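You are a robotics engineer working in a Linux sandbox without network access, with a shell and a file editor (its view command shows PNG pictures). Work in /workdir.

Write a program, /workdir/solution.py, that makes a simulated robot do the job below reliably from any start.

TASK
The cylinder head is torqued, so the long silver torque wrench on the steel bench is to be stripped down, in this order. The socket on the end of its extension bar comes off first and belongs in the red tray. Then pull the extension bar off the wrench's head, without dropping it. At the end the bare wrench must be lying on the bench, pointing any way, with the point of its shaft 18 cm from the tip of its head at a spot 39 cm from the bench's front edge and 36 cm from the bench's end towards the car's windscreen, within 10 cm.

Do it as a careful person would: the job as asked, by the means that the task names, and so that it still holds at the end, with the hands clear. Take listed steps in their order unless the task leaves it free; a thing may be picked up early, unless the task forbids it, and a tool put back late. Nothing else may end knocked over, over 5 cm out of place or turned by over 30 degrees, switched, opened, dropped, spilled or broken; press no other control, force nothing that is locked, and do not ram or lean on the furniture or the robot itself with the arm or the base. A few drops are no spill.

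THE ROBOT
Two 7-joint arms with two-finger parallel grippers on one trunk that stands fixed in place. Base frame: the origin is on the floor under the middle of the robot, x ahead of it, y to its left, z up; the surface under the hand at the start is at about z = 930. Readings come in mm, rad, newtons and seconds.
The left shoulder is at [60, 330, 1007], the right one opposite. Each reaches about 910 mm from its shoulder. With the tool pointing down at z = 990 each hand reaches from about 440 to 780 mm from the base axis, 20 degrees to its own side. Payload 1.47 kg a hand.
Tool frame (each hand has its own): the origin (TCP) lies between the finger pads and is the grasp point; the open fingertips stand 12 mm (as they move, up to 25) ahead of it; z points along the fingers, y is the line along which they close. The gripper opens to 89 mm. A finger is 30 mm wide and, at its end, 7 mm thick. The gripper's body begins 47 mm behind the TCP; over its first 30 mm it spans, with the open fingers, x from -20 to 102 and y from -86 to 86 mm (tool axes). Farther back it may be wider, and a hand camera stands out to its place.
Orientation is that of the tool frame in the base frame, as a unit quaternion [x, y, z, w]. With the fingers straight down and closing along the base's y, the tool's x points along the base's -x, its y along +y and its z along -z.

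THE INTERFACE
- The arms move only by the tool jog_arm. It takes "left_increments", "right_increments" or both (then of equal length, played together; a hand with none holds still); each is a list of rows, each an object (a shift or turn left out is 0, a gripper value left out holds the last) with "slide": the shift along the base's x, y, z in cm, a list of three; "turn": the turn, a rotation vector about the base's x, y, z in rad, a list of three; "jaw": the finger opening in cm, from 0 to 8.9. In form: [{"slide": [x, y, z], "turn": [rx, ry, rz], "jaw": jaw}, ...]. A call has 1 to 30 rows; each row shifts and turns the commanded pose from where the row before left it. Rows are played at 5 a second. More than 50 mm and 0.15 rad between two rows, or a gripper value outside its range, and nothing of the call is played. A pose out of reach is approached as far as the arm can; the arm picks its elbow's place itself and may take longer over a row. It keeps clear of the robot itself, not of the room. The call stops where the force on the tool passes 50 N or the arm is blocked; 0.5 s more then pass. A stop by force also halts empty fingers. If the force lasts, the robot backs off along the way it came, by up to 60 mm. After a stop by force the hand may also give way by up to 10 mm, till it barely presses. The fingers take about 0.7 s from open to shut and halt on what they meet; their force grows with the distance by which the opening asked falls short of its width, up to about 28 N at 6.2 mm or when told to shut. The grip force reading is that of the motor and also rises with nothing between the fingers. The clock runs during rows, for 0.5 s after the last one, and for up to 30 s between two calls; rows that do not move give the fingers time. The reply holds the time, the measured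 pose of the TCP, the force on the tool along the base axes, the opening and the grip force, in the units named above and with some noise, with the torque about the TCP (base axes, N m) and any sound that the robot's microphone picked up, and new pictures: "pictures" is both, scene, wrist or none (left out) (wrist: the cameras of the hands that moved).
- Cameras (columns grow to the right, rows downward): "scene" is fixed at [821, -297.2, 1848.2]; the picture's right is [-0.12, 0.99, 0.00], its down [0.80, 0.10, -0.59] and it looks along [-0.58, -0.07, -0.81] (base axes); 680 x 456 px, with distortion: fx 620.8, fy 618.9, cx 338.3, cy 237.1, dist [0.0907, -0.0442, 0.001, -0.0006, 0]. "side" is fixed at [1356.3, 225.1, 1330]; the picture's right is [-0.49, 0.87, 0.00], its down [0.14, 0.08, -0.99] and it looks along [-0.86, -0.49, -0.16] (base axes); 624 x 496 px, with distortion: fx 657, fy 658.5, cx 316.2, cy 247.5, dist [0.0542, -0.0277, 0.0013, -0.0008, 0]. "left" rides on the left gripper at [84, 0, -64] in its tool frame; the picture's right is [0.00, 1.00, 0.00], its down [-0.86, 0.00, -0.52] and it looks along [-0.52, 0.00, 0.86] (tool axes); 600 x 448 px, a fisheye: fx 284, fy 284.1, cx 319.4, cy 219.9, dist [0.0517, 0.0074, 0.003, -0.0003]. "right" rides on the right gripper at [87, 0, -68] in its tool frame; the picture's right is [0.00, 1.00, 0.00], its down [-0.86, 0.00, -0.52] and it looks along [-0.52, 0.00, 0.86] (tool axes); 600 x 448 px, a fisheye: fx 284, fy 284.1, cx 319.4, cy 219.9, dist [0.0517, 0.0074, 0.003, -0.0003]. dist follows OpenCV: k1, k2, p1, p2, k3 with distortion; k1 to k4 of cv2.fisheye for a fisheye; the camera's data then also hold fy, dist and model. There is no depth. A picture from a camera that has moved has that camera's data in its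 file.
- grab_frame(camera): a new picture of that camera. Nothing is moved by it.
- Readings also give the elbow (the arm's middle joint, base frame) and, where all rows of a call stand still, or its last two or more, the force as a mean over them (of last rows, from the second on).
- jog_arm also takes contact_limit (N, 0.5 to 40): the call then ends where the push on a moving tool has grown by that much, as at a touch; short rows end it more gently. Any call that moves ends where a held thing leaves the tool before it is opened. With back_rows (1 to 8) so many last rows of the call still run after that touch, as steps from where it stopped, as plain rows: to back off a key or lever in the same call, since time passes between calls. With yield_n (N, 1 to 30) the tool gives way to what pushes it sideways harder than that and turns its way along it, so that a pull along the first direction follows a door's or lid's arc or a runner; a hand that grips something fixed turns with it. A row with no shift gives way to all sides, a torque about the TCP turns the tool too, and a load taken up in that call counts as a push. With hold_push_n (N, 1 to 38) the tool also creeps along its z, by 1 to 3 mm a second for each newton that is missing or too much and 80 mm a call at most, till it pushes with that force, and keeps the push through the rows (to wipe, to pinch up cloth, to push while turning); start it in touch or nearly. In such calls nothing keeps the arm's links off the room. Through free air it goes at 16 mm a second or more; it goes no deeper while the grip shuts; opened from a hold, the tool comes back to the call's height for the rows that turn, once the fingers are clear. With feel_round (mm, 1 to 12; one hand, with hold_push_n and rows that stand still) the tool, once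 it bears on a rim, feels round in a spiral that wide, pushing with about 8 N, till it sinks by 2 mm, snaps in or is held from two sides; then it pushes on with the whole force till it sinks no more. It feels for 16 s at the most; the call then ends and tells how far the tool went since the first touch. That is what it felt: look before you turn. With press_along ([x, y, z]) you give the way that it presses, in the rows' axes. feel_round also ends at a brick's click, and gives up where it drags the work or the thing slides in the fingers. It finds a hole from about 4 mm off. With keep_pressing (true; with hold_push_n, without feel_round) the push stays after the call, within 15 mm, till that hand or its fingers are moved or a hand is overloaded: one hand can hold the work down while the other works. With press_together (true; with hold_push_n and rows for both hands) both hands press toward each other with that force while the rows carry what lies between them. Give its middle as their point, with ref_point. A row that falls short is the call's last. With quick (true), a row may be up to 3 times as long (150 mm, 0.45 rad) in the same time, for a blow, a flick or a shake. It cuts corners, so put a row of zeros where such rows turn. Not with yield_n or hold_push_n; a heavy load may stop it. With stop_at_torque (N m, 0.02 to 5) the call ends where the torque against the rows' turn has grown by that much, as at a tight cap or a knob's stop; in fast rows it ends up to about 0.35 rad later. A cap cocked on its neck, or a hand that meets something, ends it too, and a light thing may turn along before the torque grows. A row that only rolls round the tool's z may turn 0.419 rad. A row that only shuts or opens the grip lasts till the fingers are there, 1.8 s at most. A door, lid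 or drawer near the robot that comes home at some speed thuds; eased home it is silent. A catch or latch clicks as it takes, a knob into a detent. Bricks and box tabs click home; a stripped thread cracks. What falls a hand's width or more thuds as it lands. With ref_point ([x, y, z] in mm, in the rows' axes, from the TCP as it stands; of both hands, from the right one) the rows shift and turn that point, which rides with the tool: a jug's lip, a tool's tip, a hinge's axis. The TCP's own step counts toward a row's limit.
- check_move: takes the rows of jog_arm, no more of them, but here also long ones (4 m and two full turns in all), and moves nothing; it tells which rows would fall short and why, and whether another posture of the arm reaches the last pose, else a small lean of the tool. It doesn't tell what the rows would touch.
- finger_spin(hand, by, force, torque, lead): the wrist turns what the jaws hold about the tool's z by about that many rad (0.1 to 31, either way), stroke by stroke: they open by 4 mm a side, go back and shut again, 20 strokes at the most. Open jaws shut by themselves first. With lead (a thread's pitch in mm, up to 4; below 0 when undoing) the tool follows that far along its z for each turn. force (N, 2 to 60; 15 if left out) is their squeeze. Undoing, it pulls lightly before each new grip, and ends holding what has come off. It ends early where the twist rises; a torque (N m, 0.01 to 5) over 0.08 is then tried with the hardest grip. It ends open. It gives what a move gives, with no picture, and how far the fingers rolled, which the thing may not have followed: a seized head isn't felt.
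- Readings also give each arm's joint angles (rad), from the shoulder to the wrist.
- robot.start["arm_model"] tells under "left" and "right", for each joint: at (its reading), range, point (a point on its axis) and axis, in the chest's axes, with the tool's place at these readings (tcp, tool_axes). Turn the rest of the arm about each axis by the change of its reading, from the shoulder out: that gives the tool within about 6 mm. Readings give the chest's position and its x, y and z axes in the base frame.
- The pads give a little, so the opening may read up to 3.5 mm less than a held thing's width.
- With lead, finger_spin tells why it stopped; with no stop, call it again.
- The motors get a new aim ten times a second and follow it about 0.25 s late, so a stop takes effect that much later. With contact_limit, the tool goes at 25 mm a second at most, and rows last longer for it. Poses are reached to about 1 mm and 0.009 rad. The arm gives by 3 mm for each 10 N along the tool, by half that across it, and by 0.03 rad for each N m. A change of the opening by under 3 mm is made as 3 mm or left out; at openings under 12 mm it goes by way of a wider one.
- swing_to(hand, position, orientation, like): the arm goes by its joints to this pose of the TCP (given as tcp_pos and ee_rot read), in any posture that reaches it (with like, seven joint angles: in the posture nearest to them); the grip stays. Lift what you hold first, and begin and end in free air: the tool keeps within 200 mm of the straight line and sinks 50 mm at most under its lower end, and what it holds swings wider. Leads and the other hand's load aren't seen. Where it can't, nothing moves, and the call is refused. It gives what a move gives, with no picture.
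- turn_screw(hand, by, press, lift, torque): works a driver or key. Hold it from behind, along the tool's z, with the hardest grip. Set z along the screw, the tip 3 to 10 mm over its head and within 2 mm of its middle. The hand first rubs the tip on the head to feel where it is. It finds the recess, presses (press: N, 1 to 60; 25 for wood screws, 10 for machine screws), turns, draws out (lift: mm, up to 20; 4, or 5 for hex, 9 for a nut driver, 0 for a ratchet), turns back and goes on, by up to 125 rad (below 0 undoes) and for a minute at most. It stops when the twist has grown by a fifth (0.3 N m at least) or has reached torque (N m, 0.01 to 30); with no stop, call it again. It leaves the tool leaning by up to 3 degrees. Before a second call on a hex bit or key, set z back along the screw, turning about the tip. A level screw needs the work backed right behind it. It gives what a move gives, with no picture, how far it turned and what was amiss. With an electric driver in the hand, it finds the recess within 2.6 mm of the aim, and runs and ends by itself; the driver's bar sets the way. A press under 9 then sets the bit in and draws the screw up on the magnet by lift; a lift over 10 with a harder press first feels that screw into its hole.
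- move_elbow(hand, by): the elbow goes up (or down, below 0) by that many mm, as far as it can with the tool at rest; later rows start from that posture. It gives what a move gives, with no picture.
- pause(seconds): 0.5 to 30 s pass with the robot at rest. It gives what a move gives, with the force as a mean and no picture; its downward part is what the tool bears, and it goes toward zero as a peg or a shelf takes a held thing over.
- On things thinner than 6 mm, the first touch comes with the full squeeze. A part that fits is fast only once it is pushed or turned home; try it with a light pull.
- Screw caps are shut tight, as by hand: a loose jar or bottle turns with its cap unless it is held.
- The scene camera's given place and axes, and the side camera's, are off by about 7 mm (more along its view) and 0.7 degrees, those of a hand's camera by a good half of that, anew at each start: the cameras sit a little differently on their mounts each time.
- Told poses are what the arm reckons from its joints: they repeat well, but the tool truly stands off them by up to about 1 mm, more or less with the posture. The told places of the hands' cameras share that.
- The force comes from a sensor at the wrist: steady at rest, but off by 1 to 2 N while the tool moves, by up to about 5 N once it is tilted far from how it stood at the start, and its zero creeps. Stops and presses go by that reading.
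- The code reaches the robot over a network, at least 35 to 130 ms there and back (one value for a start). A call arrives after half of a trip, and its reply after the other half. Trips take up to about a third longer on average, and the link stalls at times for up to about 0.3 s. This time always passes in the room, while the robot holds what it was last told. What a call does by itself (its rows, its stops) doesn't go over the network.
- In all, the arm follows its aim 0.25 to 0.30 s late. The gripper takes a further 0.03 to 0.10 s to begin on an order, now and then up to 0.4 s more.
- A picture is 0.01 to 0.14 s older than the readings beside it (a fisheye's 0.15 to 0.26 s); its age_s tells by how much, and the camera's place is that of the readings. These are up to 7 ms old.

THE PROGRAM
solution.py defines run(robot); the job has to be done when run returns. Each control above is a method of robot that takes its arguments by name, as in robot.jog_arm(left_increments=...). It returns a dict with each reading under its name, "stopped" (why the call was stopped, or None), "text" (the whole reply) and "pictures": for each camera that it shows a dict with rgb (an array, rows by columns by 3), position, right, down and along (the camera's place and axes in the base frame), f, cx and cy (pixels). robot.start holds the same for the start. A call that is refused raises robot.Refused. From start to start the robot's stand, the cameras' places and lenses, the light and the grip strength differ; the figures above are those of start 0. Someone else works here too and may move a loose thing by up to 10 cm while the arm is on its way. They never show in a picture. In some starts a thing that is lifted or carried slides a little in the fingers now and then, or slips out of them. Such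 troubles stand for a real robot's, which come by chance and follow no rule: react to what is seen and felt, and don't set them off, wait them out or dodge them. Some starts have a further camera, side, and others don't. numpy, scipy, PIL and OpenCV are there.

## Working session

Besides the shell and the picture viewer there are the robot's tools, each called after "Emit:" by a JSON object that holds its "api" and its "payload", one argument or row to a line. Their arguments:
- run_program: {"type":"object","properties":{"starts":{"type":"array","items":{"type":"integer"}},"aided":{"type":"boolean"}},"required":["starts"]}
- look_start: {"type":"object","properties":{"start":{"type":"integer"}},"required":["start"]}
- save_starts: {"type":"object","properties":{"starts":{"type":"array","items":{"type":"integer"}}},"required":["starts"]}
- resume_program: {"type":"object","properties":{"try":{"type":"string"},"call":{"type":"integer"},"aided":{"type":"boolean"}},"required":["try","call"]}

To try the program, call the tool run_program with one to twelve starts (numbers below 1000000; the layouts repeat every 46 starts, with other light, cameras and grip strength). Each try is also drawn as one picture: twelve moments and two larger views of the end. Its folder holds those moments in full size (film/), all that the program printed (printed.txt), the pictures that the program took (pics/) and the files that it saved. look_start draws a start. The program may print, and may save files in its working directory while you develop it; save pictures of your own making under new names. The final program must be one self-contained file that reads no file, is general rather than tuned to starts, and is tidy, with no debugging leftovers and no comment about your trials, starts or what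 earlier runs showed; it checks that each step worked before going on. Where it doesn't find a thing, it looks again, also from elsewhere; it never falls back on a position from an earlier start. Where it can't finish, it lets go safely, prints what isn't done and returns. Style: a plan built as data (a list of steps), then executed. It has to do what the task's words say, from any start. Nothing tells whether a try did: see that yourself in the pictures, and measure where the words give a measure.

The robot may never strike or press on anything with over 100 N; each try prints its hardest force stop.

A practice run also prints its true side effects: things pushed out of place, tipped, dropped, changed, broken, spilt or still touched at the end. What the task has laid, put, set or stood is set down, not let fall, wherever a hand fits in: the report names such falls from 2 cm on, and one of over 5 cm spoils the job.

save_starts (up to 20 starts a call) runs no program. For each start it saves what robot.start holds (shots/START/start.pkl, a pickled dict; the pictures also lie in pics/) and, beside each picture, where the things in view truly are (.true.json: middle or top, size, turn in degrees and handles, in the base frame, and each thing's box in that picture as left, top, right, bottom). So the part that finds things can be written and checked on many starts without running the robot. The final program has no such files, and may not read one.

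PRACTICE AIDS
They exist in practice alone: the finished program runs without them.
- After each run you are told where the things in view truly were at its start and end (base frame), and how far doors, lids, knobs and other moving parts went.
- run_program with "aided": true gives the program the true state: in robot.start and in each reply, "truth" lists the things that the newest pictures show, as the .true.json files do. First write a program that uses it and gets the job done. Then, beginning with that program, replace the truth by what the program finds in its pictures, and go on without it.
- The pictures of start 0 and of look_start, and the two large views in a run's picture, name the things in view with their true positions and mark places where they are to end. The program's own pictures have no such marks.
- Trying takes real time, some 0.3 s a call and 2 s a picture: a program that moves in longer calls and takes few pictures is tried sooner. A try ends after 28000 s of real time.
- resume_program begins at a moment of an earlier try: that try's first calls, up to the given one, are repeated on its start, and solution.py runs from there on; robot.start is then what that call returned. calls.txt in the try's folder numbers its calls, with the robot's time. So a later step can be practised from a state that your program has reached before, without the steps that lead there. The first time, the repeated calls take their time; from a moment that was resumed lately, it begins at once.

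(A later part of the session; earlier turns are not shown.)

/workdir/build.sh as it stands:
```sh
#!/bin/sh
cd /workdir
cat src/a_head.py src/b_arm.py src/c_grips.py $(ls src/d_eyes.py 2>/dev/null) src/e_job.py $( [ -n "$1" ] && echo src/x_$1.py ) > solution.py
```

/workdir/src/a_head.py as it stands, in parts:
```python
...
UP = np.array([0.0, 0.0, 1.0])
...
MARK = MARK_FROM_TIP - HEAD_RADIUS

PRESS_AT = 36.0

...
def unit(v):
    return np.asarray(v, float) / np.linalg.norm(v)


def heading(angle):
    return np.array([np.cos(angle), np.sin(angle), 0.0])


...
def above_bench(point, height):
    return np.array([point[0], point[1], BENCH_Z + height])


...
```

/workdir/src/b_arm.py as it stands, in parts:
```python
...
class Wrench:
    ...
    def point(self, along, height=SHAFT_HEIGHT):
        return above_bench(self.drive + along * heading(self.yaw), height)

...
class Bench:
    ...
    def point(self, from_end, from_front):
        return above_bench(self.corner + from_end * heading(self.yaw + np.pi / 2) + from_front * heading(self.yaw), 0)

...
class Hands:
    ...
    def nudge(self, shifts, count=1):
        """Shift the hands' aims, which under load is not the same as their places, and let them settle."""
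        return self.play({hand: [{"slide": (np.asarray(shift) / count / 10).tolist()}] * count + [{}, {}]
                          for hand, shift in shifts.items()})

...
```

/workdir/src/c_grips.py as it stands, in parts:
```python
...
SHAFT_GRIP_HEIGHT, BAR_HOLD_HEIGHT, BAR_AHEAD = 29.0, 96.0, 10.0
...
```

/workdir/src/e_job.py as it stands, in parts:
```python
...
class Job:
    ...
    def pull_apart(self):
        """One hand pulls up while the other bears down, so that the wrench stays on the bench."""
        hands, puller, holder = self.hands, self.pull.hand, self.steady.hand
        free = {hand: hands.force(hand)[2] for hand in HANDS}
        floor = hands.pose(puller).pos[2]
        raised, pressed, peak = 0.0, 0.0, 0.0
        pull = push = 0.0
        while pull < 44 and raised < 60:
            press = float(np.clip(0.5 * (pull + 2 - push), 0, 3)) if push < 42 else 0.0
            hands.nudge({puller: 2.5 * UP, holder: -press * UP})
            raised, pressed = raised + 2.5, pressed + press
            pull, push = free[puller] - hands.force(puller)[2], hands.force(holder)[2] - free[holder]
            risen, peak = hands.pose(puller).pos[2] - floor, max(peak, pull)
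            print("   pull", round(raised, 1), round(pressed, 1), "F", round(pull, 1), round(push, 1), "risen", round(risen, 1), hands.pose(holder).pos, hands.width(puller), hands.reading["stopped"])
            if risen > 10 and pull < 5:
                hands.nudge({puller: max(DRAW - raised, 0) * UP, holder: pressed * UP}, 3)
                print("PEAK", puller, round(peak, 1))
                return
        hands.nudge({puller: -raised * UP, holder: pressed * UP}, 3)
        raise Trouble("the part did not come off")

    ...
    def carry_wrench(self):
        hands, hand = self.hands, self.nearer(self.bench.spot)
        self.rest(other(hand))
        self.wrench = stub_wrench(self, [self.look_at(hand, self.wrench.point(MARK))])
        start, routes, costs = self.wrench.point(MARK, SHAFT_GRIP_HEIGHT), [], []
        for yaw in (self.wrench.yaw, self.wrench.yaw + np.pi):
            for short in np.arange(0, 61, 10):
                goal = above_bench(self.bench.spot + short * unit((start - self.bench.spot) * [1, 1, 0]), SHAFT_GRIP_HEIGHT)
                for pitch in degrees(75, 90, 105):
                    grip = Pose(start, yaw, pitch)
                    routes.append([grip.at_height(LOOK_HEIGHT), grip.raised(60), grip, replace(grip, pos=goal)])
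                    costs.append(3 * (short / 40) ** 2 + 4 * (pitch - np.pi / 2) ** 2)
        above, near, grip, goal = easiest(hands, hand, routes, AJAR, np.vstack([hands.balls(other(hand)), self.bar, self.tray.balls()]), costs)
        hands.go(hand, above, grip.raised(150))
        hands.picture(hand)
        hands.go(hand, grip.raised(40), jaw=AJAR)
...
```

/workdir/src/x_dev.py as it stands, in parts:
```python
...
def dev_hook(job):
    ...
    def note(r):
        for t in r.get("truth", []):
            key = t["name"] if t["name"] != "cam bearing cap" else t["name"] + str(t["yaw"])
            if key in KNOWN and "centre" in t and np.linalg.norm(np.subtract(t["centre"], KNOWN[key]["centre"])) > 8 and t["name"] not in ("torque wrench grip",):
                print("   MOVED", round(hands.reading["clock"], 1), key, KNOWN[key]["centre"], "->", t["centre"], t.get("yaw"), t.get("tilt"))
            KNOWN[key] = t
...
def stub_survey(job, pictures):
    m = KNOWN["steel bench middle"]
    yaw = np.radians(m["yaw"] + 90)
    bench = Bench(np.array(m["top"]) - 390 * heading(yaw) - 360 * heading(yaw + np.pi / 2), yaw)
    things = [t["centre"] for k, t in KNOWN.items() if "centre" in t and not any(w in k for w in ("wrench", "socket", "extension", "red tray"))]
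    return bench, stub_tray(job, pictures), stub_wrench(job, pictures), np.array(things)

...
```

View /workdir/runs/007_start0/film.png

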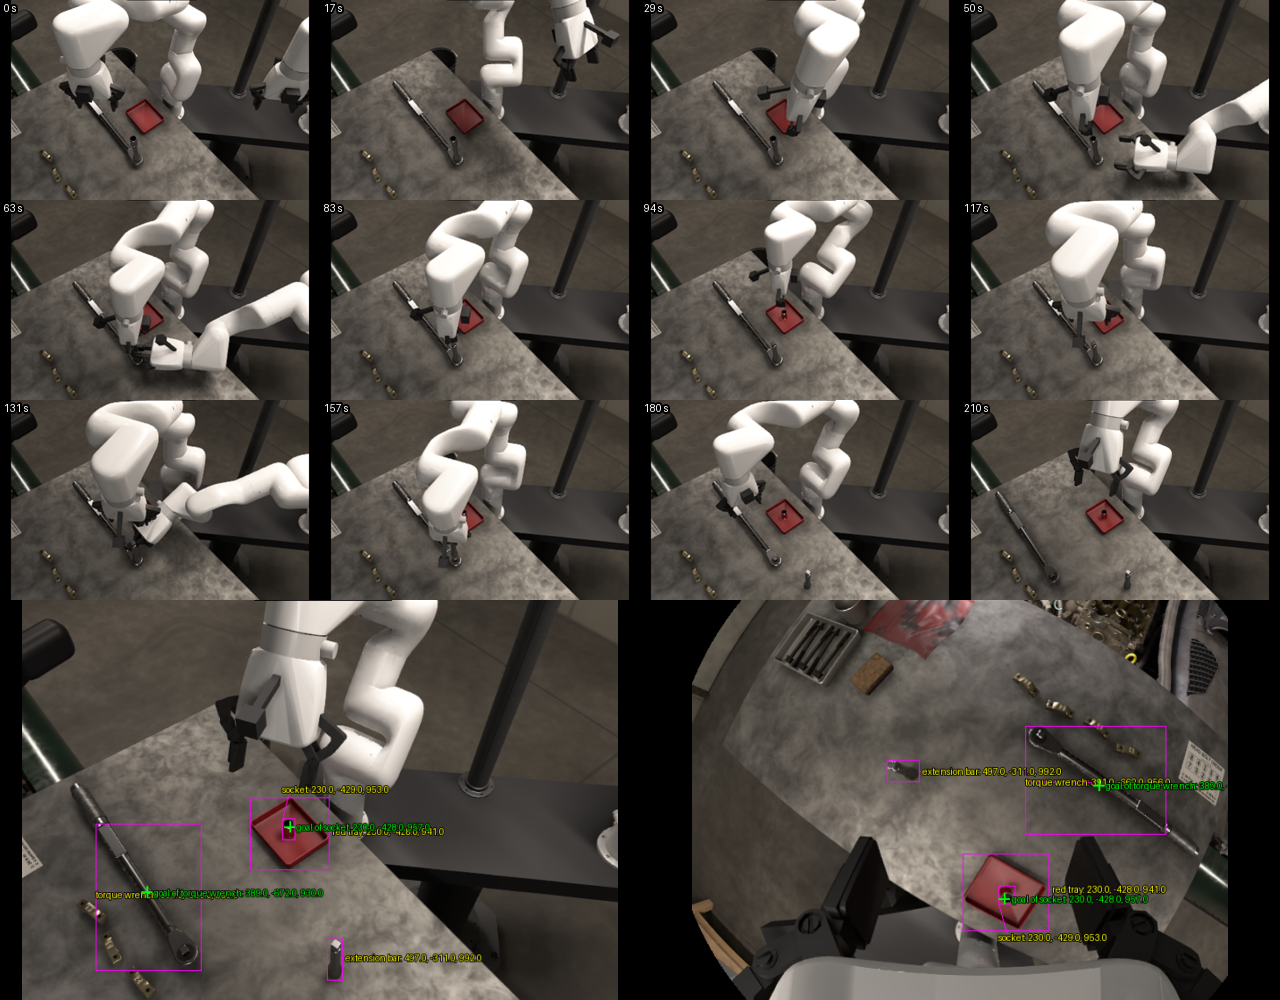

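```bash
cd /workdir && head -30 runs/007_start0/printed.txt; grep PEAK runs/007*/printed.txt; ls runs/007_start0
```

```text
grips 0.07 left [-28.   4.] 0.07 right [-75.  90.] 0.0 gap 33
[50] ready left [427.4, -342.2, 1041.3] F [-0.9, 0.4, 1.3] w 88.8 g 0.1 q [ 0.68  0.6   0.33  1.54  1.98  0.69 -2.37] [ 0.69  0.6   0.32  1.54  1.99  0.69 -2.36] wrist z 1113.0
[58] bar left [425.4, -415.5, 1026.0] F [-1.7, 0.9, 1.4] w 15.5 g 27.8 q [ 0.83  0.84  0.32  1.19  1.92  0.57 -2.29] [ 0.85  0.84  0.28  1.19  1.93  0.58 -2.28] wrist z 1093.0
[65] upper right [424.9, -425.7, 1103.3] F [1.8, 0.6, 0.3] w 23.1 g 27.9 q [-0.65 -0.36  0.31  1.99  0.11  1.49  1.2 ] [-0.26 -0.33  0.    1.99  0.    1.49  1.31] wrist z 1350.0
   pull 2.5 1.0 F 5.7 0.0 risen 0.0 [ 425.3 -415.6 1026. ] 23.1 None
   pull 5.0 4.0 F 13.3 3.8 risen 0.2 [ 425.5 -415.9 1026.3] 23.1 None
   pull 7.5 7.0 F 16.5 6.3 risen 1.5 [ 425.4 -415.9 1027. ] 23.1 None
   pull 10.0 10.0 F 19.9 9.9 risen 2.2 [ 425.5 -416.6 1027.8] 23.1 None
   pull 12.5 13.0 F 22.7 12.4 risen 2.9 [ 425.4 -416.6 1028.5] 23.1 None
   pull 15.0 16.0 F 0.6 12.7 risen 15.0 [ 426.1 -416.3 1025.4] 23.1 None
PEAK right 22.7
   MOVED 74.6 socket [425.0, -427.0, 1091.0] -> [425.0, -427.0, 1132.0] -135.0 1
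[86] over tray right [229.8, -427.6, 1059.8] F [0.2, -0.1, -0.5] w 23.1 g 28.0 q [-0.65 -0.99  0.07  2.51  0.06  1.63  0.95]  wrist z 1307.0
   MOVED 86.5 socket [425.0, -427.0, 1132.0] -> [230.0, -428.0, 1047.0] -135.0 0
touch True [ 230.2 -428.2  966.1] [ 230. -428.  966.] 23.1
   MOVED 95.1 socket [230.0, -428.0, 1047.0] -> [230.0, -429.0, 953.0] -136.0 0
grips 0.38 left [18. 26.] 0.23 right [ 15. 102.] 0.02 gap 19
[123] ready left [341.2, -391.5, 1019.6] F [-0.8, 0.5, 1.0] w 88.8 g 0.0 q [ 1.2   0.58  0.03  1.46 -1.53  0.37  1.7 ] [ 1.13  0.58  0.12  1.47 -1.58  0.41  1.71] wrist z 1137.0
[134] press True [ 390.24 -440.59  985.44] left [390.4, -440.4, 985.5] F [-0.9, 0.3, 1.9] w 0.0 g 19.3 q [ 1.15  0.87  0.05  1.11 -1.42  0.36  1.55] [ 1.09  0.88  0.16  1.11 -1.49  0.4   1.54] wrist z 1091.0
[140] upper right [427.0, -427.5, 1072.9] F [-0.9, -0.8, 0.2] w 16.8 g 28.1 q [-0.11 -0.16 -0.11  1.88 -0.06  1.63 -0.22] [-0.15 -0.16 -0.07  1.88 -0.06  1.62 -0.22] wrist z 1330.0
   pull 2.5 1.0 F 8.6 2.2 risen 0.1 [ 389.5 -440.4  985.4] 16.8 None
   pull 5.0 4.0 F 13.8 5.3 risen 1.0 [ 389.7 -440.6  985.8] 16.8 None
   pull 7.5 7.0 F 17.4 8.4 risen 1.5 [ 389.6 -441.1  986.5] 16.8 None
   pull 10.0 10.0 F 19.9 11.5 risen 3.1 [ 390.  -441.3  987.6] 16.8 None
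   pull 12.5 13.0 F 22.4 13.9 risen 4.0 [ 390.3 -441.8  988. ] 16.8 None
   pull 15.0 16.0 F 2.8 2.4 risen 17.3 [ 388.2 -442.7  985.6] 16.8 stopped in row 3 (left hand): the force on the tool passed its limit at 50 N (the readings are from after the stop); the commanded pose is now the measured one
PEAK right 22.4
   MOVED 150.0 extension bar [427.0, -427.0, 1024.0] -> [429.0, -429.0, 1067.0] -135.0 2
[160] over stand right [495.5, -311.2, 1101.7] F [0.0, 0.0, -2.1] w 16.8 g 28.5 q [ 0.03  0.03  0.04  1.59 -0.05  1.71 -0.24]  wrist z 1358.0
   MOVED 160.7 extension bar [429.0, -429.0, 1067.0] -> [497.0, -311.0, 1052.0] -118.0 2
runs/007_start0/printed.txt:PEAK right 22.7
runs/007_start0/printed.txt:PEAK right 22.4
runs/007_start1/printed.txt:PEAK left 22.3
runs/007_start1/printed.txt:PEAK left 21.8
runs/007_start2/printed.txt:PEAK left 20.3
runs/007_start2/printed.txt:PEAK left 22.1
calls.txt
film
film.png
log00.pkl
log01.pkl
log02.pkl
log03.pkl
log04.pkl
log05.pkl
log06.pkl
log07.pkl
log08.pkl
log09.pkl
log10.pkl
log11.pkl
log12.pkl
log13.pkl
log14.pkl
log15.pkl
log16.pkl
log17.pkl
log18.pkl
log19.pkl
log20.pkl
log21.pkl
log22.pkl
log23.pkl
log24.pkl
log25.pkl
log26.pkl
log27.pkl
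log28.pkl
log29.pkl
pics
printed.txt
solution.py
```

```bash
cd /workdir && python - <<'E'
p='src/e_job.py'
s=open(p).read()
s=s.replace('''            press = float(np.clip(0.5 * (pull + 2 - push), 0, 3)) if push < 42 else 0.0
            hands.nudge({puller: 2.5 * UP, holder: -press * UP})
            raised, pressed = raised + 2.5, pressed + press
''','''            press = float(np.clip(0.7 * (min(pull + 4, 40) - push), 0, 6))
            rise = 2.0 if push > min(pull, 38) - 4 or pressed > 50 else 0.0
            hands.nudge({puller: rise * UP, holder: -press * UP})
            raised, pressed = raised + rise, pressed + press
''')
s=s.replace('start, routes, costs = self.wrench.point(MARK, SHAFT_GRIP_HEIGHT), [], []','start, routes, costs = self.wrench.point(BALANCE, SHAFT_GRIP_HEIGHT), [], []\n        spot = self.bench.spot + (BALANCE - MARK) * heading(self.wrench.yaw)')
s=s.replace('goal = above_bench(self.bench.spot + short * unit((start - self.bench.spot) * [1, 1, 0]), SHAFT_GRIP_HEIGHT)','goal = above_bench(spot + short * unit((start - spot) * [1, 1, 0]), SHAFT_GRIP_HEIGHT)')
open(p,'w').write(s)
p='src/a_head.py'
s=open(p).read().replace('PRESS_AT = 36.0','PRESS_AT, BALANCE = 36.0, 188.0')
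open(p,'w').write(s)
p='src/x_dev.py'
s=open(p).read().replace('np.array(things)','np.array(things).reshape(-1, 3)').replace('''not in ("torque wrench grip",)''','''not in ("torque wrench grip", "old head bolt")''')
open(p,'w').write(s)
E
./build.sh dev
```

```text
(no output)
```

Emit:
{"api": "run_program", "payload": {
  "starts": [3,4,5,6,7,8,9,10,11,12,13,14],
  "aided": true
}}

```text
start 3: the program ran to its end; ended at 224 s after 135 calls; force stops 0; side effects: none; picture: runs/008_start3/film.png
truly, at the start (base frame, mm): extension bar middle [425.0, -426.0, 1024.0], turned -135.0 degrees; socket middle [425.0, -427.0, 1091.0], turned -135.0 degrees; red tray middle [230.0, -428.0, 941.0], turned -135.0 degrees; torque wrench middle [315.0, -534.0, 956.0], turned -135.0 degrees; steel bench middle top [389.0, -672.0, 930.0], turned -135.0 degrees
truly, at the end (base frame, mm): extension bar middle [432.0, -291.0, 992.0], turned -114.0 degrees; socket middle [230.0, -429.0, 953.0], turned -135.0 degrees; red tray middle [230.0, -428.0, 941.0], turned -135.0 degrees; torque wrench middle [392.0, -670.0, 956.0], turned -136.0 degrees; steel bench middle top [389.0, -672.0, 930.0], turned -135.0 degrees
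truly, parts that move: torque wrench grip turns from 0 (shut) to 2448 (open) degrees: 360 at the start, 360 to 360 on the way, 360 at the end
.9 socket [229.0, -429.0, 1047.0] -> [230.0, -429.0, 953.0] -135.0 0
grips 0.39 left [18. 26.] 0.23 right [ 15. 102.] 0.02 gap 19
[130] ready left [340.3, -388.8, 1020.9] F [-0.3, 0.3, 1.2] w 88.7 g 0.0 q [ 1.2   0.57  0.03  1.47 -1.54  0.38  1.71] [ 1.13  0.57  0.12  1.47 -1.58  0.41  1.71] wrist z 1139.0
[141] press True [ 389.36 -439.7   985.44] left [389.3, -439.6, 985.5] F [-0.7, 0.4, 1.1] w 0.0 g 22.9 q [ 1.14  0.86  0.07  1.12 -1.42  0.35  1.53] [ 1.09  0.87  0.16  1.11 -1.49  0.4   1.54] wrist z 1091.0
[148] upper right [426.1, -426.8, 1073.0] F [-1.2, 0.1, 0.0] w 16.7 g 28.3 q [ 0.05 -0.17 -0.26  1.88 -0.08  1.63 -0.2 ] [-0.15 -0.17 -0.07  1.89 -0.06  1.62 -0.22] wrist z 1331.0
   pull 2.0 2.8 F 5.9 3.0 risen 0.0 [ 389.5 -439.6  985.5] 16.7 None
   pull 4.0 7.6 F 12.5 6.9 risen 0.0 [ 389.6 -439.8  985.4] 16.7 None
   pull 4.0 13.6 F 13.3 11.7 risen 0.1 [ 389.8 -440.   985.3] 16.7 None
   pull 6.0 17.6 F 17.2 14.1 risen 0.1 [ 389.7 -440.   985.3] 16.7 None
   pull 8.0 22.5 F 21.4 18.9 risen 0.3 [ 390.1 -440.5  985. ] 16.7 None
   pull 10.0 27.1 F 22.4 21.9 risen 1.1 [ 390.5 -441.1  985.2] 16.7 None
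   pull 12.0 30.2 F -2.6 23.2 risen 15.6 [ 391.3 -441.9  984.6] 16.7 None
PEAK right 22.4
   MOVED 159.5 extension bar [426.0, -426.0, 1024.0] -> [426.0, -427.0, 1065.0] -135.0 0
[169] over stand right [431.2, -290.2, 1102.3] F [0.0, 0.1, -2.0] w 16.7 g 28.0 q [ 0.21 -0.17 -0.07  1.81 -0.06  1.71 -0.22]  wrist z 1360.0
   MOVED 170.3 extension bar [426.0, -427.0, 1065.0] -> [431.0, -291.0, 1052.0] -114.0 0
touch True [ 432.1 -289.9 1042.2] [ 431.43 -290.16 1042.  ] 16.7
   MOVED 178.8 extension bar [431.0, -291.0, 1052.0] -> [432.0, -291.0, 992.0] -114.0 0
[198] shaft right [292.4, -559.6, 959.3] F [0.9, -1.8, 0.5] w 21.1 g 28.1 q [-0.68 -0.49 -0.09  2.52 -0.04  1.1   1.63]  wrist z 1206.0
[199] lifted right [291.6, -559.0, 980.1] F [-0.1, 0.0, -12.7] w 21.1 g 28.0 q [-0.68 -0.5  -0.09  2.47 -0.04  1.18  1.64]  wrist z 1228.0
weight [-0.2 -0.5 13. ] [0.19, -0.21, 0.02]
   MOVED 200.4 torque wrench [317.0, -536.0, 956.0] -> [317.0, -536.0, 977.0] -136.0 1
[205] carried right [367.5, -693.3, 981.0] F [0.0, -0.4, -13.0] w 21.1 g 28.0 q [-0.7   0.01 -0.17  1.98  0.    1.15  1.51]  wrist z 1228.0
weight [-0.3 -0.1 13.3] [0.24, -0.18, 0.01]
[208] set right [367.4, -693.1, 959.4] F [0.0, -0.4, -12.4] w 21.1 g 28.4 q [-0.7   0.03 -0.17  2.03  0.    1.09  1.51]  wrist z 1207.0
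   MOVED 217.0 torque wrench [317.0, -536.0, 977.0] -> [392.0, -670.0, 956.0] -136.0 1

start 4: the program ran to its end; ended at 212 s after 135 calls; force stops 0; side effects: none; picture: runs/008_start4/film.png
truly, at the start (base frame, mm): extension bar middle [355.0, 495.0, 1024.0], turned -45.0 degrees; socket middle [356.0, 496.0, 1091.0], turned -45.0 degrees; red tray middle [358.0, 302.0, 941.0], turned -46.0 degrees; torque wrench middle [463.0, 386.0, 956.0], turned -45.0 degrees; steel bench middle top [601.0, 460.0, 930.0], turned -45.0 degrees
truly, at the end (base frame, mm): extension bar middle [240.0, 440.0, 992.0], turned -44.0 degrees; socket middle [358.0, 302.0, 953.0], turned -45.0 degrees; red tray middle [358.0, 302.0, 941.0], turned -46.0 degrees; torque wrench middle [599.0, 464.0, 956.0], turned -46.0 degrees; steel bench middle top [601.0, 460.0, 930.0], turned -45.0 degrees
truly, parts that move: torque wrench grip turns from 0 (shut) to 2448 (open) degrees: 360 at the start, 360 to 360 on the way, 360 at the end
True [358.1 302.3 965.7] [358. 302. 966.] 23.2
   MOVED 92.2 socket [359.0, 302.0, 1048.0] -> [358.0, 302.0, 953.0] -45.0 0
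grips 0.62 right [-2. 31.] 0.33 left [ 90. 102.] 0.02 gap 17
[119] ready right [350.4, 393.7, 1022.2] F [0.1, 0.0, 0.8] w 88.8 g 0.0 q [ 1.1   0.59  0.05  1.59 -0.4  -0.07  0.35] [ 1.45  0.63 -0.23  1.5   0.97  0.   -0.81] wrist z 1088.0
[130] press True [377.   459.48 986.73] right [377.0, 459.0, 985.9] F [0.3, -0.1, 1.5] w 0.0 g 22.8 q [ 1.09  0.91  0.1   1.16 -0.37  0.05  0.28] [ 1.44  0.96 -0.34  1.09  0.87  0.13 -0.61] wrist z 1050.0
[136] upper left [356.8, 498.1, 1072.6] F [0.4, -0.1, -0.1] w 16.0 g 27.9 q [-0.6  -0.45 -0.05  2.18  0.19  1.45  1.42] [-0.63 -0.45 -0.03  2.18  0.2   1.45  1.41] wrist z 1317.0
   pull 2.0 2.8 F 5.4 2.9 risen 0.0 [377.  459.1 985.8] 16.0 None
   pull 4.0 7.3 F 11.5 5.6 risen 0.0 [377.4 459.4 985.7] 16.0 None
   pull 4.0 13.3 F 12.3 10.0 risen 0.0 [377.5 459.3 985.6] 15.6 None
   pull 6.0 17.8 F 16.2 13.8 risen 0.1 [377.5 459.3 985.5] 15.6 None
   pull 8.0 22.2 F 20.0 16.7 risen 0.3 [377.8 459.4 985.1] 16.0 None
   pull 10.0 27.3 F 21.8 20.2 risen 0.3 [378.2 459.6 985. ] 16.0 None
   pull 12.0 31.3 F -2.7 22.4 risen 14.5 [378.8 460.1 984.8] 16.0 None
PEAK left 21.8
   MOVED 147.3 extension bar [357.0, 498.0, 1024.0] -> [358.0, 498.0, 1066.0] -46.0 1
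[156] over stand left [240.1, 438.7, 1101.0] F [0.4, 0.1, -2.1] w 16.0 g 28.2 q [-0.64 -0.89 -0.08  2.35  0.15  1.7   1.44]  wrist z 1345.0
   MOVED 157.6 extension bar [358.0, 498.0, 1066.0] -> [241.0, 439.0, 1053.0] -44.0 1
touch True [ 240.5  438.8 1041.5] [ 240.38  438.79 1042.  ] 16.0
   MOVED 166.2 extension bar [241.0, 439.0, 1053.0] -> [240.0, 440.0, 992.0] -44.0 0
[185] shaft left [488.9, 365.3, 957.6] F [-0.8, -0.9, 0.2] w 21.2 g 28.1 q [-0.32 -0.12  0.23  2.2   0.03  1.06  2.23]  wrist z 1205.0
[188] lifted left [489.5, 365.7, 980.3] F [0.2, 0.1, -12.7] w 21.2 g 28.1 q [-0.32 -0.14  0.22  2.15  0.03  1.13  2.23]  wrist z 1227.0
weight [ 0.1  0.  12.9] [0.19, 0.23, 0.01]
   MOVED 188.8 torque wrench [466.0, 389.0, 956.0] -> [467.0, 390.0, 978.0] -46.0 1
[192] carried left [620.9, 440.0, 980.0] F [0.2, -0.2, -12.5] w 21.2 g 28.1 q [-0.33  0.34  0.17  1.57 -0.05  1.23  2.18]  wrist z 1227.0
weight [ 0.1  0.3 12.7] [0.23, 0.23, 0.01]
[195] set left [620.9, 440.2, 957.9] F [0.2, 0.1, -12.2] w 21.2 g 27.8 q [-0.33  0.35  0.16  1.62 -0.06  1.18  2.19]  wrist z 1205.0
   MOVED 205.9 torque wrench [467.0, 390.0, 978.0] -> [599.0, 464.0, 956.0] -46.0 1

start 5: the program crashed; ended at 166 s after 115 calls; force stops 0; side effects: none; picture: runs/008_start5/film.png
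truly, at the start (base frame, mm): extension bar middle [601.0, 49.0, 1024.0], turned -90.0 degrees; socket middle [602.0, 49.0, 1091.0], turned -90.0 degrees; red tray middle [465.0, -90.0, 941.0], turned -90.0 degrees; torque wrench middle [600.0, -105.0, 956.0], turned -90.0 degrees; steel bench middle top [750.0, -150.0, 930.0], turned -90.0 degrees; torque wrench grip middle [600.0, -346.0, 947.0], turned to 360.0 degrees (shut 0.0, open 2448.0)
truly, at the end (base frame, mm): extension bar middle [629.0, 182.0, 992.0], turned -78.0 degrees; socket middle [465.0, -89.0, 953.0], turned -91.0 degrees; red tray middle [465.0, -90.0, 941.0], turned -90.0 degrees; torque wrench middle [603.0, -104.0, 956.0], turned -91.0 degrees; steel bench middle top [750.0, -150.0, 930.0], turned -90.0 degrees; torque wrench grip middle [601.0, -345.0, 947.0], turned to 360.0 degrees (shut 0.0, open 2448.0); cam bearing cap middle [842.0, -175.0, 941.0], turned -73.0 degrees; cam bearing cap middle [845.0, -90.0, 941.0], turned -94.0 degrees; cam bearing cap middle [834.0, -5.0, 941.0], turned -81.0 degrees; cam bearing cap middle [843.0, 80.0, 941.0], turned -104.0 degrees
truly, parts that move: torque wrench grip turns from 0 (shut) to 2448 (open) degrees: 360 at the start, 360 to 360 on the way, 360 at the end
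7.0] -91.0 1
touch True [465.2 -90.  965.9] [465. -90. 966.] 23.1
   MOVED 89.1 socket [465.0, -90.0, 1047.0] -> [465.0, -89.0, 953.0] -91.0 0
grips 0.34 right [57. 26.] 0.17 left [-45.  58.] 0.16 gap 21
[110] ready right [607.2, -72.4, 1020.2] F [-0.3, -0.1, 1.1] w 88.8 g 0.0 q [ 0.08  0.37  0.02  1.73  1.19  1.3  -2.03] [-0.03  0.37  0.15  1.73  1.15  1.27 -2.01] wrist z 1157.0
[121] press True [604.15  -2.88 985.44] right [603.7, -2.9, 986.1] F [-0.2, 0.0, 2.1] w 0.0 g 22.2 q [ 0.17  0.43  0.08  1.73  1.25  1.14 -2.05] [ 0.07  0.44  0.2   1.73  1.21  1.11 -2.03] wrist z 1124.0
[127] upper left [604.3, 49.7, 1072.9] F [0.0, 0.1, 0.1] w 16.0 g 27.5 q [-0.1   0.2   0.49  1.68  0.42  0.96 -1.09] [ 0.35  0.19 -0.01  1.66  0.53  1.   -1.15] wrist z 1262.0
   pull 2.0 2.8 F 4.9 4.3 risen 0.0 [603.9  -2.9 986.1] 16.0 None
   pull 4.0 6.0 F 11.3 8.5 risen 0.0 [604.2  -2.9 986.1] 16.0 None
   pull 6.0 10.8 F 14.3 15.4 risen 0.0 [604.6  -3.1 986.2] 16.0 None
   pull 8.0 12.8 F 16.7 18.1 risen 0.1 [605.   -3.1 986.2] 16.0 None
   pull 10.0 14.6 F 19.0 20.7 risen 0.2 [605.   -3.1 986.2] 16.0 None
   pull 12.0 16.2 F 21.7 21.9 risen 0.2 [605.2  -3.1 985.9] 16.0 None
   pull 14.0 18.9 F -0.2 24.1 risen 14.5 [605.9  -3.2 985.8] 16.0 None
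PEAK left 21.7
   MOVED 139.5 extension bar [604.0, 49.0, 1024.0] -> [604.0, 49.0, 1066.0] -91.0 2
[146] over stand left [628.7, 180.3, 1102.5] F [-0.2, -0.1, -1.9] w 16.0 g 27.9 q [-0.24  0.1   0.37  1.7   0.47  1.04 -1.11]  wrist z 1292.0
   MOVED 147.6 extension bar [604.0, 49.0, 1066.0] -> [628.0, 181.0, 1053.0] -78.0 2
touch True [ 630.8  179.8 1041.5] [ 630.  180. 1042.] 16.0
   MOVED 155.9 extension bar [628.0, 181.0, 1053.0] -> [629.0, 182.0, 992.0] -78.0 0
Traceback (most recent call last):
  File "solution.py", line 769, in run
    job.carry_wrench()
    ~~~~~~~~~~~~~~~~^^
  File "solution.py", line 737, in carry_wrench
    hands.go(hand, above, grip.raised(150))
    ~~~~~~~~^^^^^^^^^^^^^^^^^^^^^^^^^^^^^^^
  File "solution.py", line 356, in go
    self.go_together({hand: route}, **options)
    ~~~~~~~~~~~~~~~~^^^^^^^^^^^^^^^^^^^^^^^^^^
  File "solution.py", line 353, in go_together
    raise Trouble(f"the {hand} hand did not get where it was sent")
<run_path>.Trouble: the right hand did not get where it was sent

start 6: the program ran to its end; ended at 214 s after 135 calls; force stops 0; side effects: none; picture: runs/008_start6/film.png
truly, at the start (base frame, mm): extension bar middle [425.0, -426.0, 1024.0], turned -135.0 degrees; socket middle [425.0, -427.0, 1091.0], turned -135.0 degrees; red tray middle [230.0, -428.0, 941.0], turned -135.0 degrees; torque wrench middle [315.0, -534.0, 956.0], turned -135.0 degrees; steel bench middle top [389.0, -672.0, 930.0], turned -135.0 degrees
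truly, at the end (base frame, mm): extension bar middle [433.0, -291.0, 992.0], turned -114.0 degrees; socket middle [230.0, -429.0, 953.0], turned -135.0 degrees; red tray middle [230.0, -428.0, 941.0], turned -135.0 degrees; torque wrench middle [393.0, -670.0, 956.0], turned -136.0 degrees; steel bench middle top [389.0, -672.0, 930.0], turned -135.0 degrees
truly, parts that move: torque wrench grip turns from 0 (shut) to 2448 (open) degrees: 360 at the start, 360 to 360 on the way, 360 at the end
 98.6 socket [230.0, -428.0, 1047.0] -> [230.0, -429.0, 953.0] -135.0 0
grips 0.4 left [18. 26.] 0.23 right [ 15. 102.] 0.02 gap 19
[128] ready left [341.3, -389.6, 1019.9] F [0.0, 0.9, 0.8] w 88.9 g 0.1 q [ 1.2   0.57  0.04  1.47 -1.55  0.39  1.72] [ 1.14  0.57  0.12  1.47 -1.58  0.41  1.72] wrist z 1138.0
[138] press True [ 388.37 -439.69  985.44] left [388.2, -439.9, 985.4] F [0.0, 0.8, 1.2] w 0.0 g 22.7 q [ 1.15  0.86  0.06  1.12 -1.44  0.36  1.56] [ 1.09  0.87  0.16  1.12 -1.49  0.4   1.55] wrist z 1092.0
[145] upper right [424.7, -426.1, 1073.0] F [-1.1, 0.3, -0.9] w 16.8 g 27.3 q [ 0.05 -0.17 -0.25  1.89 -0.08  1.63 -0.19] [-0.15 -0.17 -0.07  1.89 -0.06  1.62 -0.22] wrist z 1331.0
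   pull 2.0 2.8 F 5.6 2.9 risen 0.1 [ 388.2 -439.9  985.3] 16.8 None
   pull 4.0 7.5 F 12.2 7.1 risen -0.1 [ 388.4 -440.1  985.3] 16.8 None
   pull 4.0 13.5 F 13.1 11.1 risen 0.0 [ 388.7 -440.4  985.2] 16.8 None
   pull 6.0 17.7 F 17.2 14.8 risen 0.1 [ 388.7 -440.6  985.2] 16.8 None
   pull 8.0 22.2 F 19.6 18.2 risen 0.4 [ 388.8 -440.7  985.2] 16.8 None
   pull 10.0 25.9 F 23.4 21.2 risen 1.2 [ 389.1 -441.1  985. ] 16.8 None
   pull 12.0 30.3 F -2.6 23.8 risen 15.3 [ 390.  -441.9  984.6] 16.8 None
PEAK right 23.4
   MOVED 155.8 extension bar [425.0, -426.0, 1024.0] -> [426.0, -427.0, 1065.0] -135.0 1
[165] over stand right [431.4, -289.7, 1101.5] F [-0.2, 0.0, -2.6] w 16.8 g 28.3 q [ 0.21 -0.17 -0.07  1.81 -0.05  1.71 -0.23]  wrist z 1359.0
   MOVED 166.3 extension bar [426.0, -427.0, 1065.0] -> [433.0, -290.0, 1052.0] -114.0 1
touch True [ 431.2 -290.9 1042.3] [ 431.43 -290.16 1042.  ] 16.8
   MOVED 174.4 extension bar [433.0, -290.0, 1052.0] -> [433.0, -291.0, 992.0] -114.0 0
[191] shaft right [293.0, -559.6, 958.1] F [0.2, -0.3, -0.1] w 21.3 g 27.8 q [-0.68 -0.48 -0.09  2.52 -0.05  1.1   1.64]  wrist z 1206.0
[193] lifted right [292.5, -560.1, 979.8] F [-0.1, 0.0, -12.9] w 21.3 g 27.8 q [-0.68 -0.5  -0.09  2.47 -0.04  1.17  1.64]  wrist z 1227.0
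weight [ 0.1  0.2 12.8] [0.17, -0.2, 0.0]
   MOVED 194.0 torque wrench [317.0, -536.0, 956.0] -> [317.0, -537.0, 978.0] -136.0 1
[197] carried right [368.6, -692.7, 979.7] F [0.0, 0.2, -12.8] w 21.3 g 27.4 q [-0.7   0.01 -0.17  1.99  0.    1.14  1.51]  wrist z 1227.0
weight [ 0.   0.  12.7] [0.15, -0.2, 0.0]
[200] set right [369.0, -693.6, 958.4] F [-0.4, -0.2, -11.1] w 21.3 g 28.4 q [-0.7   0.03 -0.17  2.03  0.01  1.08  1.51]  wrist z 1206.0
   MOVED 208.4 torque wrench [317.0, -537.0, 978.0] -> [393.0, -670.0, 956.0] -136.0 1

start 7: the program ran to its end; ended at 210 s after 135 calls; force stops 0; side effects: none; picture: runs/008_start7/film.png
truly, at the start (base frame, mm): extension bar middle [355.0, 495.0, 1024.0], turned -45.0 degrees; socket middle [356.0, 496.0, 1091.0], turned -45.0 degrees; red tray middle [355.0, 306.0, 941.0], turned -47.0 degrees; torque wrench middle [463.0, 386.0, 956.0], turned -45.0 degrees; steel bench middle top [601.0, 460.0, 930.0], turned -45.0 degrees
truly, at the end (base frame, mm): extension bar middle [239.0, 440.0, 992.0], turned -44.0 degrees; socket middle [356.0, 305.0, 953.0], turned -45.0 degrees; red tray middle [355.0, 306.0, 941.0], turned -47.0 degrees; torque wrench middle [599.0, 464.0, 956.0], turned -46.0 degrees; steel bench middle top [601.0, 460.0, 930.0], turned -45.0 degrees
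truly, parts that move: torque wrench grip turns from 0 (shut) to 2448 (open) degrees: 360 at the start, 360 to 360 on the way, 360 at the end
 True [355.6 305.8 965.7] [355. 306. 966.] 23.1
   MOVED 91.7 socket [355.0, 306.0, 1048.0] -> [356.0, 305.0, 953.0] -45.0 0
grips 0.58 right [-2. 31.] 0.3 left [ 90. 102.] 0.02 gap 17
[118] ready right [349.0, 393.4, 1022.0] F [0.3, 0.2, -0.1] w 88.7 g 0.1 q [ 1.15  0.59  0.01  1.61 -0.24 -0.08  0.22] [ 1.45  0.62 -0.22  1.51  0.97 -0.   -0.83] wrist z 1086.0
[129] press True [375.13 457.59 986.73] right [375.7, 457.1, 987.7] F [0.3, -0.1, 0.8] w 0.0 g 22.7 q [ 1.14  0.89  0.05  1.19 -0.23  0.03  0.18] [ 1.44  0.94 -0.33  1.11  0.88  0.13 -0.62] wrist z 1050.0
[135] upper left [354.9, 496.5, 1072.7] F [0.0, 0.0, -0.1] w 16.0 g 28.1 q [-0.51 -0.47 -0.12  2.19  0.16  1.44  1.45] [-0.62 -0.46 -0.03  2.19  0.2   1.45  1.41] wrist z 1317.0
   pull 2.0 2.8 F 5.5 2.6 risen 0.0 [375.8 457.2 987.6] 16.0 None
   pull 4.0 7.6 F 11.8 6.3 risen 0.1 [376.  457.4 987.6] 16.0 None
   pull 4.0 13.6 F 12.4 10.5 risen 0.1 [376.2 457.4 987.6] 16.0 None
   pull 6.0 17.8 F 16.2 13.7 risen 0.3 [376.1 457.2 987.6] 16.0 None
   pull 8.0 22.3 F 20.2 17.1 risen 0.4 [376.9 458.1 987.5] 16.0 None
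   pull 10.0 27.3 F 23.8 20.7 risen 0.5 [377.  458.2 987.5] 16.0 None
   pull 12.0 32.2 F -2.4 23.4 risen 14.5 [377.6 458.7 987. ] 16.0 None
PEAK left 23.8
   MOVED 145.8 extension bar [355.0, 496.0, 1024.0] -> [355.0, 496.0, 1066.0] -46.0 1
[155] over stand left [240.4, 438.7, 1101.7] F [-0.1, 0.3, -2.5] w 16.0 g 28.1 q [-0.57 -0.89 -0.12  2.35  0.12  1.69  1.48]  wrist z 1344.0
   MOVED 156.2 extension bar [355.0, 496.0, 1066.0] -> [241.0, 439.0, 1053.0] -44.0 1
touch True [ 240.   439.3 1041.8] [ 240.38  438.79 1042.  ] 16.0
   MOVED 164.8 extension bar [241.0, 439.0, 1053.0] -> [239.0, 440.0, 992.0] -44.0 0
[185] shaft left [488.6, 364.5, 958.7] F [-0.6, -0.2, 0.3] w 21.1 g 28.3 q [-0.24 -0.12  0.15  2.19  0.02  1.07  2.25]  wrist z 1206.0
[187] lifted left [488.5, 364.2, 980.5] F [0.0, 0.2, -13.5] w 21.1 g 28.0 q [-0.24 -0.14  0.15  2.15  0.02  1.13  2.25]  wrist z 1228.0
weight [-0.2 -0.2 13.6] [0.16, 0.19, 0.0]
   MOVED 188.3 torque wrench [465.0, 388.0, 956.0] -> [465.0, 388.0, 978.0] -46.0 1
[192] carried left [621.6, 440.4, 980.2] F [-0.5, 0.2, -12.9] w 21.1 g 27.6 q [-0.27  0.34  0.09  1.56 -0.04  1.25  2.18]  wrist z 1227.0
weight [ 0.3 -0.2 13. ] [0.15, 0.1, 0.0]
[194] set left [621.9, 440.1, 958.9] F [-0.1, -0.2, -12.8] w 21.1 g 28.1 q [-0.27  0.35  0.09  1.61 -0.04  1.19  2.18]  wrist z 1206.0
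   MOVED 204.5 torque wrench [465.0, 388.0, 978.0] -> [599.0, 464.0, 956.0] -46.0 1

start 8: the program crashed; ended at 185 s after 118 calls; force stops 0; side effects: none; picture: runs/008_start8/film.png
truly, at the start (base frame, mm): extension bar middle [601.0, 49.0, 1024.0], turned -90.0 degrees; socket middle [602.0, 49.0, 1091.0], turned -90.0 degrees; red tray middle [465.0, -90.0, 941.0], turned -90.0 degrees; torque wrench middle [600.0, -105.0, 956.0], turned -90.0 degrees; steel bench middle top [750.0, -150.0, 930.0], turned -90.0 degrees
truly, at the end (base frame, mm): extension bar middle [630.0, 179.0, 992.0], turned -77.0 degrees; socket middle [464.0, -91.0, 953.0], turned -92.0 degrees; red tray middle [465.0, -90.0, 941.0], turned -90.0 degrees; torque wrench middle [602.0, -104.0, 956.0], turned -90.0 degrees; steel bench middle top [750.0, -150.0, 930.0], turned -90.0 degrees; torque wrench grip middle [601.0, -345.0, 947.0], turned to 360.0 degrees (shut 0.0, open 2448.0); cam bearing cap middle [842.0, -175.0, 941.0], turned -73.0 degrees; cam bearing cap middle [845.0, -90.0, 941.0], turned -94.0 degrees; cam bearing cap middle [834.0, -5.0, 941.0], turned -81.0 degrees; cam bearing cap middle [843.0, 80.0, 941.0], turned -104.0 degrees
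truly, parts that move: torque wrench grip turns from 0 (shut) to 2448 (open) degrees: 360 at the start, 360 to 360 on the way, 360 at the end
48.0] -91.0 2
touch True [465.2 -90.5 965.2] [465. -90. 966.] 23.2
   MOVED 101.3 socket [464.0, -90.0, 1048.0] -> [464.0, -91.0, 953.0] -92.0 0
grips 0.34 right [57. 26.] 0.17 left [-45.  58.] 0.16 gap 21
[126] ready right [605.4, -71.9, 1021.8] F [0.0, -1.2, 0.2] w 88.3 g 0.0 q [ 0.06  0.36  0.04  1.73  1.19  1.3  -2.02] [-0.03  0.37  0.15  1.73  1.15  1.27 -2.01] wrist z 1159.0
[137] press True [603.19  -1.88 985.44] right [604.5, -1.8, 985.5] F [-0.3, -1.2, 1.9] w 0.0 g 20.6 q [ 0.15  0.44  0.11  1.72  1.24  1.14 -2.04] [ 0.08  0.44  0.2   1.73  1.21  1.11 -2.03] wrist z 1125.0
[144] upper left [603.0, 50.9, 1073.1] F [1.0, 0.5, 2.3] w 16.0 g 27.7 q [-0.    0.19  0.38  1.68  0.44  0.97 -1.1 ] [ 0.35  0.18 -0.01  1.67  0.53  1.   -1.15] wrist z 1264.0
   pull 2.0 2.8 F 5.0 4.2 risen 0.0 [603.7  -1.1 985.3] 16.0 None
   pull 4.0 6.2 F 11.4 8.4 risen 0.0 [603.9  -1.2 985.3] 16.0 None
   pull 6.0 11.1 F 14.6 15.2 risen 0.0 [604.   -1.3 985.2] 16.0 None
   pull 8.0 13.4 F 17.0 18.1 risen 0.0 [604.2  -1.3 985.2] 16.0 None
   pull 10.0 15.5 F 19.2 20.8 risen 0.1 [604.4  -1.2 985.2] 16.0 None
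   pull 12.0 17.1 F 21.7 23.0 risen 0.1 [604.4  -1.3 985.2] 16.0 None
   pull 14.0 19.0 F 0.3 24.3 risen 14.2 [604.9  -1.1 985.2] 16.0 None
PEAK left 21.7
   MOVED 157.6 extension bar [603.0, 50.0, 1024.0] -> [603.0, 50.0, 1066.0] -90.0 1
[165] over stand left [629.1, 179.7, 1101.7] F [0.7, -0.2, -0.2] w 16.0 g 28.1 q [-0.14  0.11  0.26  1.69  0.48  1.05 -1.11]  wrist z 1294.0
   MOVED 165.9 extension bar [603.0, 50.0, 1066.0] -> [629.0, 179.0, 1053.0] -78.0 2
touch True [ 630.6  179.6 1041. ] [ 630.  180. 1042.] 16.0
   MOVED 174.6 extension bar [629.0, 179.0, 1053.0] -> [630.0, 179.0, 992.0] -77.0 0
Traceback (most recent call last):
  File "solution.py", line 769, in run
    job.carry_wrench()
    ~~~~~~~~~~~~~~~~^^
  File "solution.py", line 737, in carry_wrench
    hands.go(hand, above, grip.raised(150))
    ~~~~~~~~^^^^^^^^^^^^^^^^^^^^^^^^^^^^^^^
  File "solution.py", line 356, in go
    self.go_together({hand: route}, **options)
    ~~~~~~~~~~~~~~~~^^^^^^^^^^^^^^^^^^^^^^^^^^
  File "solution.py", line 353, in go_together
    raise Trouble(f"the {hand} hand did not get where it was sent")
<run_path>.Trouble: the right hand did not get where it was sent

start 9: the program ran to its end; ended at 220 s after 141 calls; force stops 0; side effects: none; picture: runs/008_start9/film.png
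truly, at the start (base frame, mm): extension bar middle [425.0, -426.0, 1024.0], turned -135.0 degrees; socket middle [425.0, -427.0, 1091.0], turned -135.0 degrees; red tray middle [230.0, -428.0, 941.0], turned -135.0 degrees; torque wrench middle [315.0, -534.0, 956.0], turned -135.0 degrees; steel bench middle top [389.0, -672.0, 930.0], turned -135.0 degrees
truly, at the end (base frame, mm): extension bar middle [495.0, -313.0, 992.0], turned -118.0 degrees; socket middle [229.0, -428.0, 953.0], turned -135.0 degrees; red tray middle [230.0, -428.0, 941.0], turned -135.0 degrees; torque wrench middle [393.0, -668.0, 956.0], turned -136.0 degrees; steel bench middle top [389.0, -672.0, 930.0], turned -135.0 degrees
truly, parts that move: torque wrench grip turns from 0 (shut) to 2448 (open) degrees: 360 at the start, 360 to 360 on the way, 360 at the end

[140] upper right [426.2, -427.4, 1073.0] F [-0.8, 0.7, 0.6] w 16.8 g 27.6 q [-0.   -0.17 -0.21  1.89 -0.07  1.63 -0.2 ] [-0.15 -0.17 -0.07  1.89 -0.06  1.62 -0.22] wrist z 1330.0
   pull 2.0 2.8 F 6.0 3.0 risen 0.0 [ 389.6 -441.   985.4] 16.8 None
   pull 4.0 7.7 F 12.5 6.8 risen 0.1 [ 389.8 -441.2  985.3] 16.8 None
   pull 4.0 13.7 F 13.4 11.4 risen 0.1 [ 390.2 -441.4  985.3] 16.8 None
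   pull 6.0 17.9 F 18.2 14.9 risen 0.1 [ 390.2 -441.5  985.2] 16.8 None
   pull 8.0 23.0 F 19.9 18.9 risen 0.2 [ 390.2 -441.9  985.1] 16.8 None
   pull 10.0 26.5 F 22.6 21.7 risen 1.4 [ 390.3 -442.7  985.2] 16.8 None
   pull 12.0 29.9 F 22.1 24.4 risen 3.2 [ 390.2 -442.6  985.2] 17.2 None
   pull 14.0 31.1 F 22.3 25.1 risen 5.2 [ 390.3 -442.7  985.1] 17.2 None
   pull 16.0 32.0 F 22.7 26.1 risen 7.5 [ 390.3 -442.6  985.1] 17.2 None
   pull 18.0 32.4 F 22.3 26.2 risen 9.6 [ 390.3 -442.6  985.1] 17.2 None
   pull 20.0 32.5 F 22.3 26.1 risen 11.8 [ 390.2 -442.6  985.1] 17.2 None
   pull 22.0 32.6 F 22.6 25.9 risen 13.7 [ 390.3 -442.7  985.1] 17.2 None
   pull 24.0 33.1 F 21.0 27.0 risen 22.5 [ 390.8 -443.1  985. ] 17.5 None
   pull 26.0 33.1 F -6.5 25.7 risen 36.7 [ 391.2 -443.4  984.7] 17.5 None
PEAK right 22.7
   MOVED 159.7 extension bar [426.0, -427.0, 1024.0] -> [427.0, -428.0, 1043.0] -135.0 1
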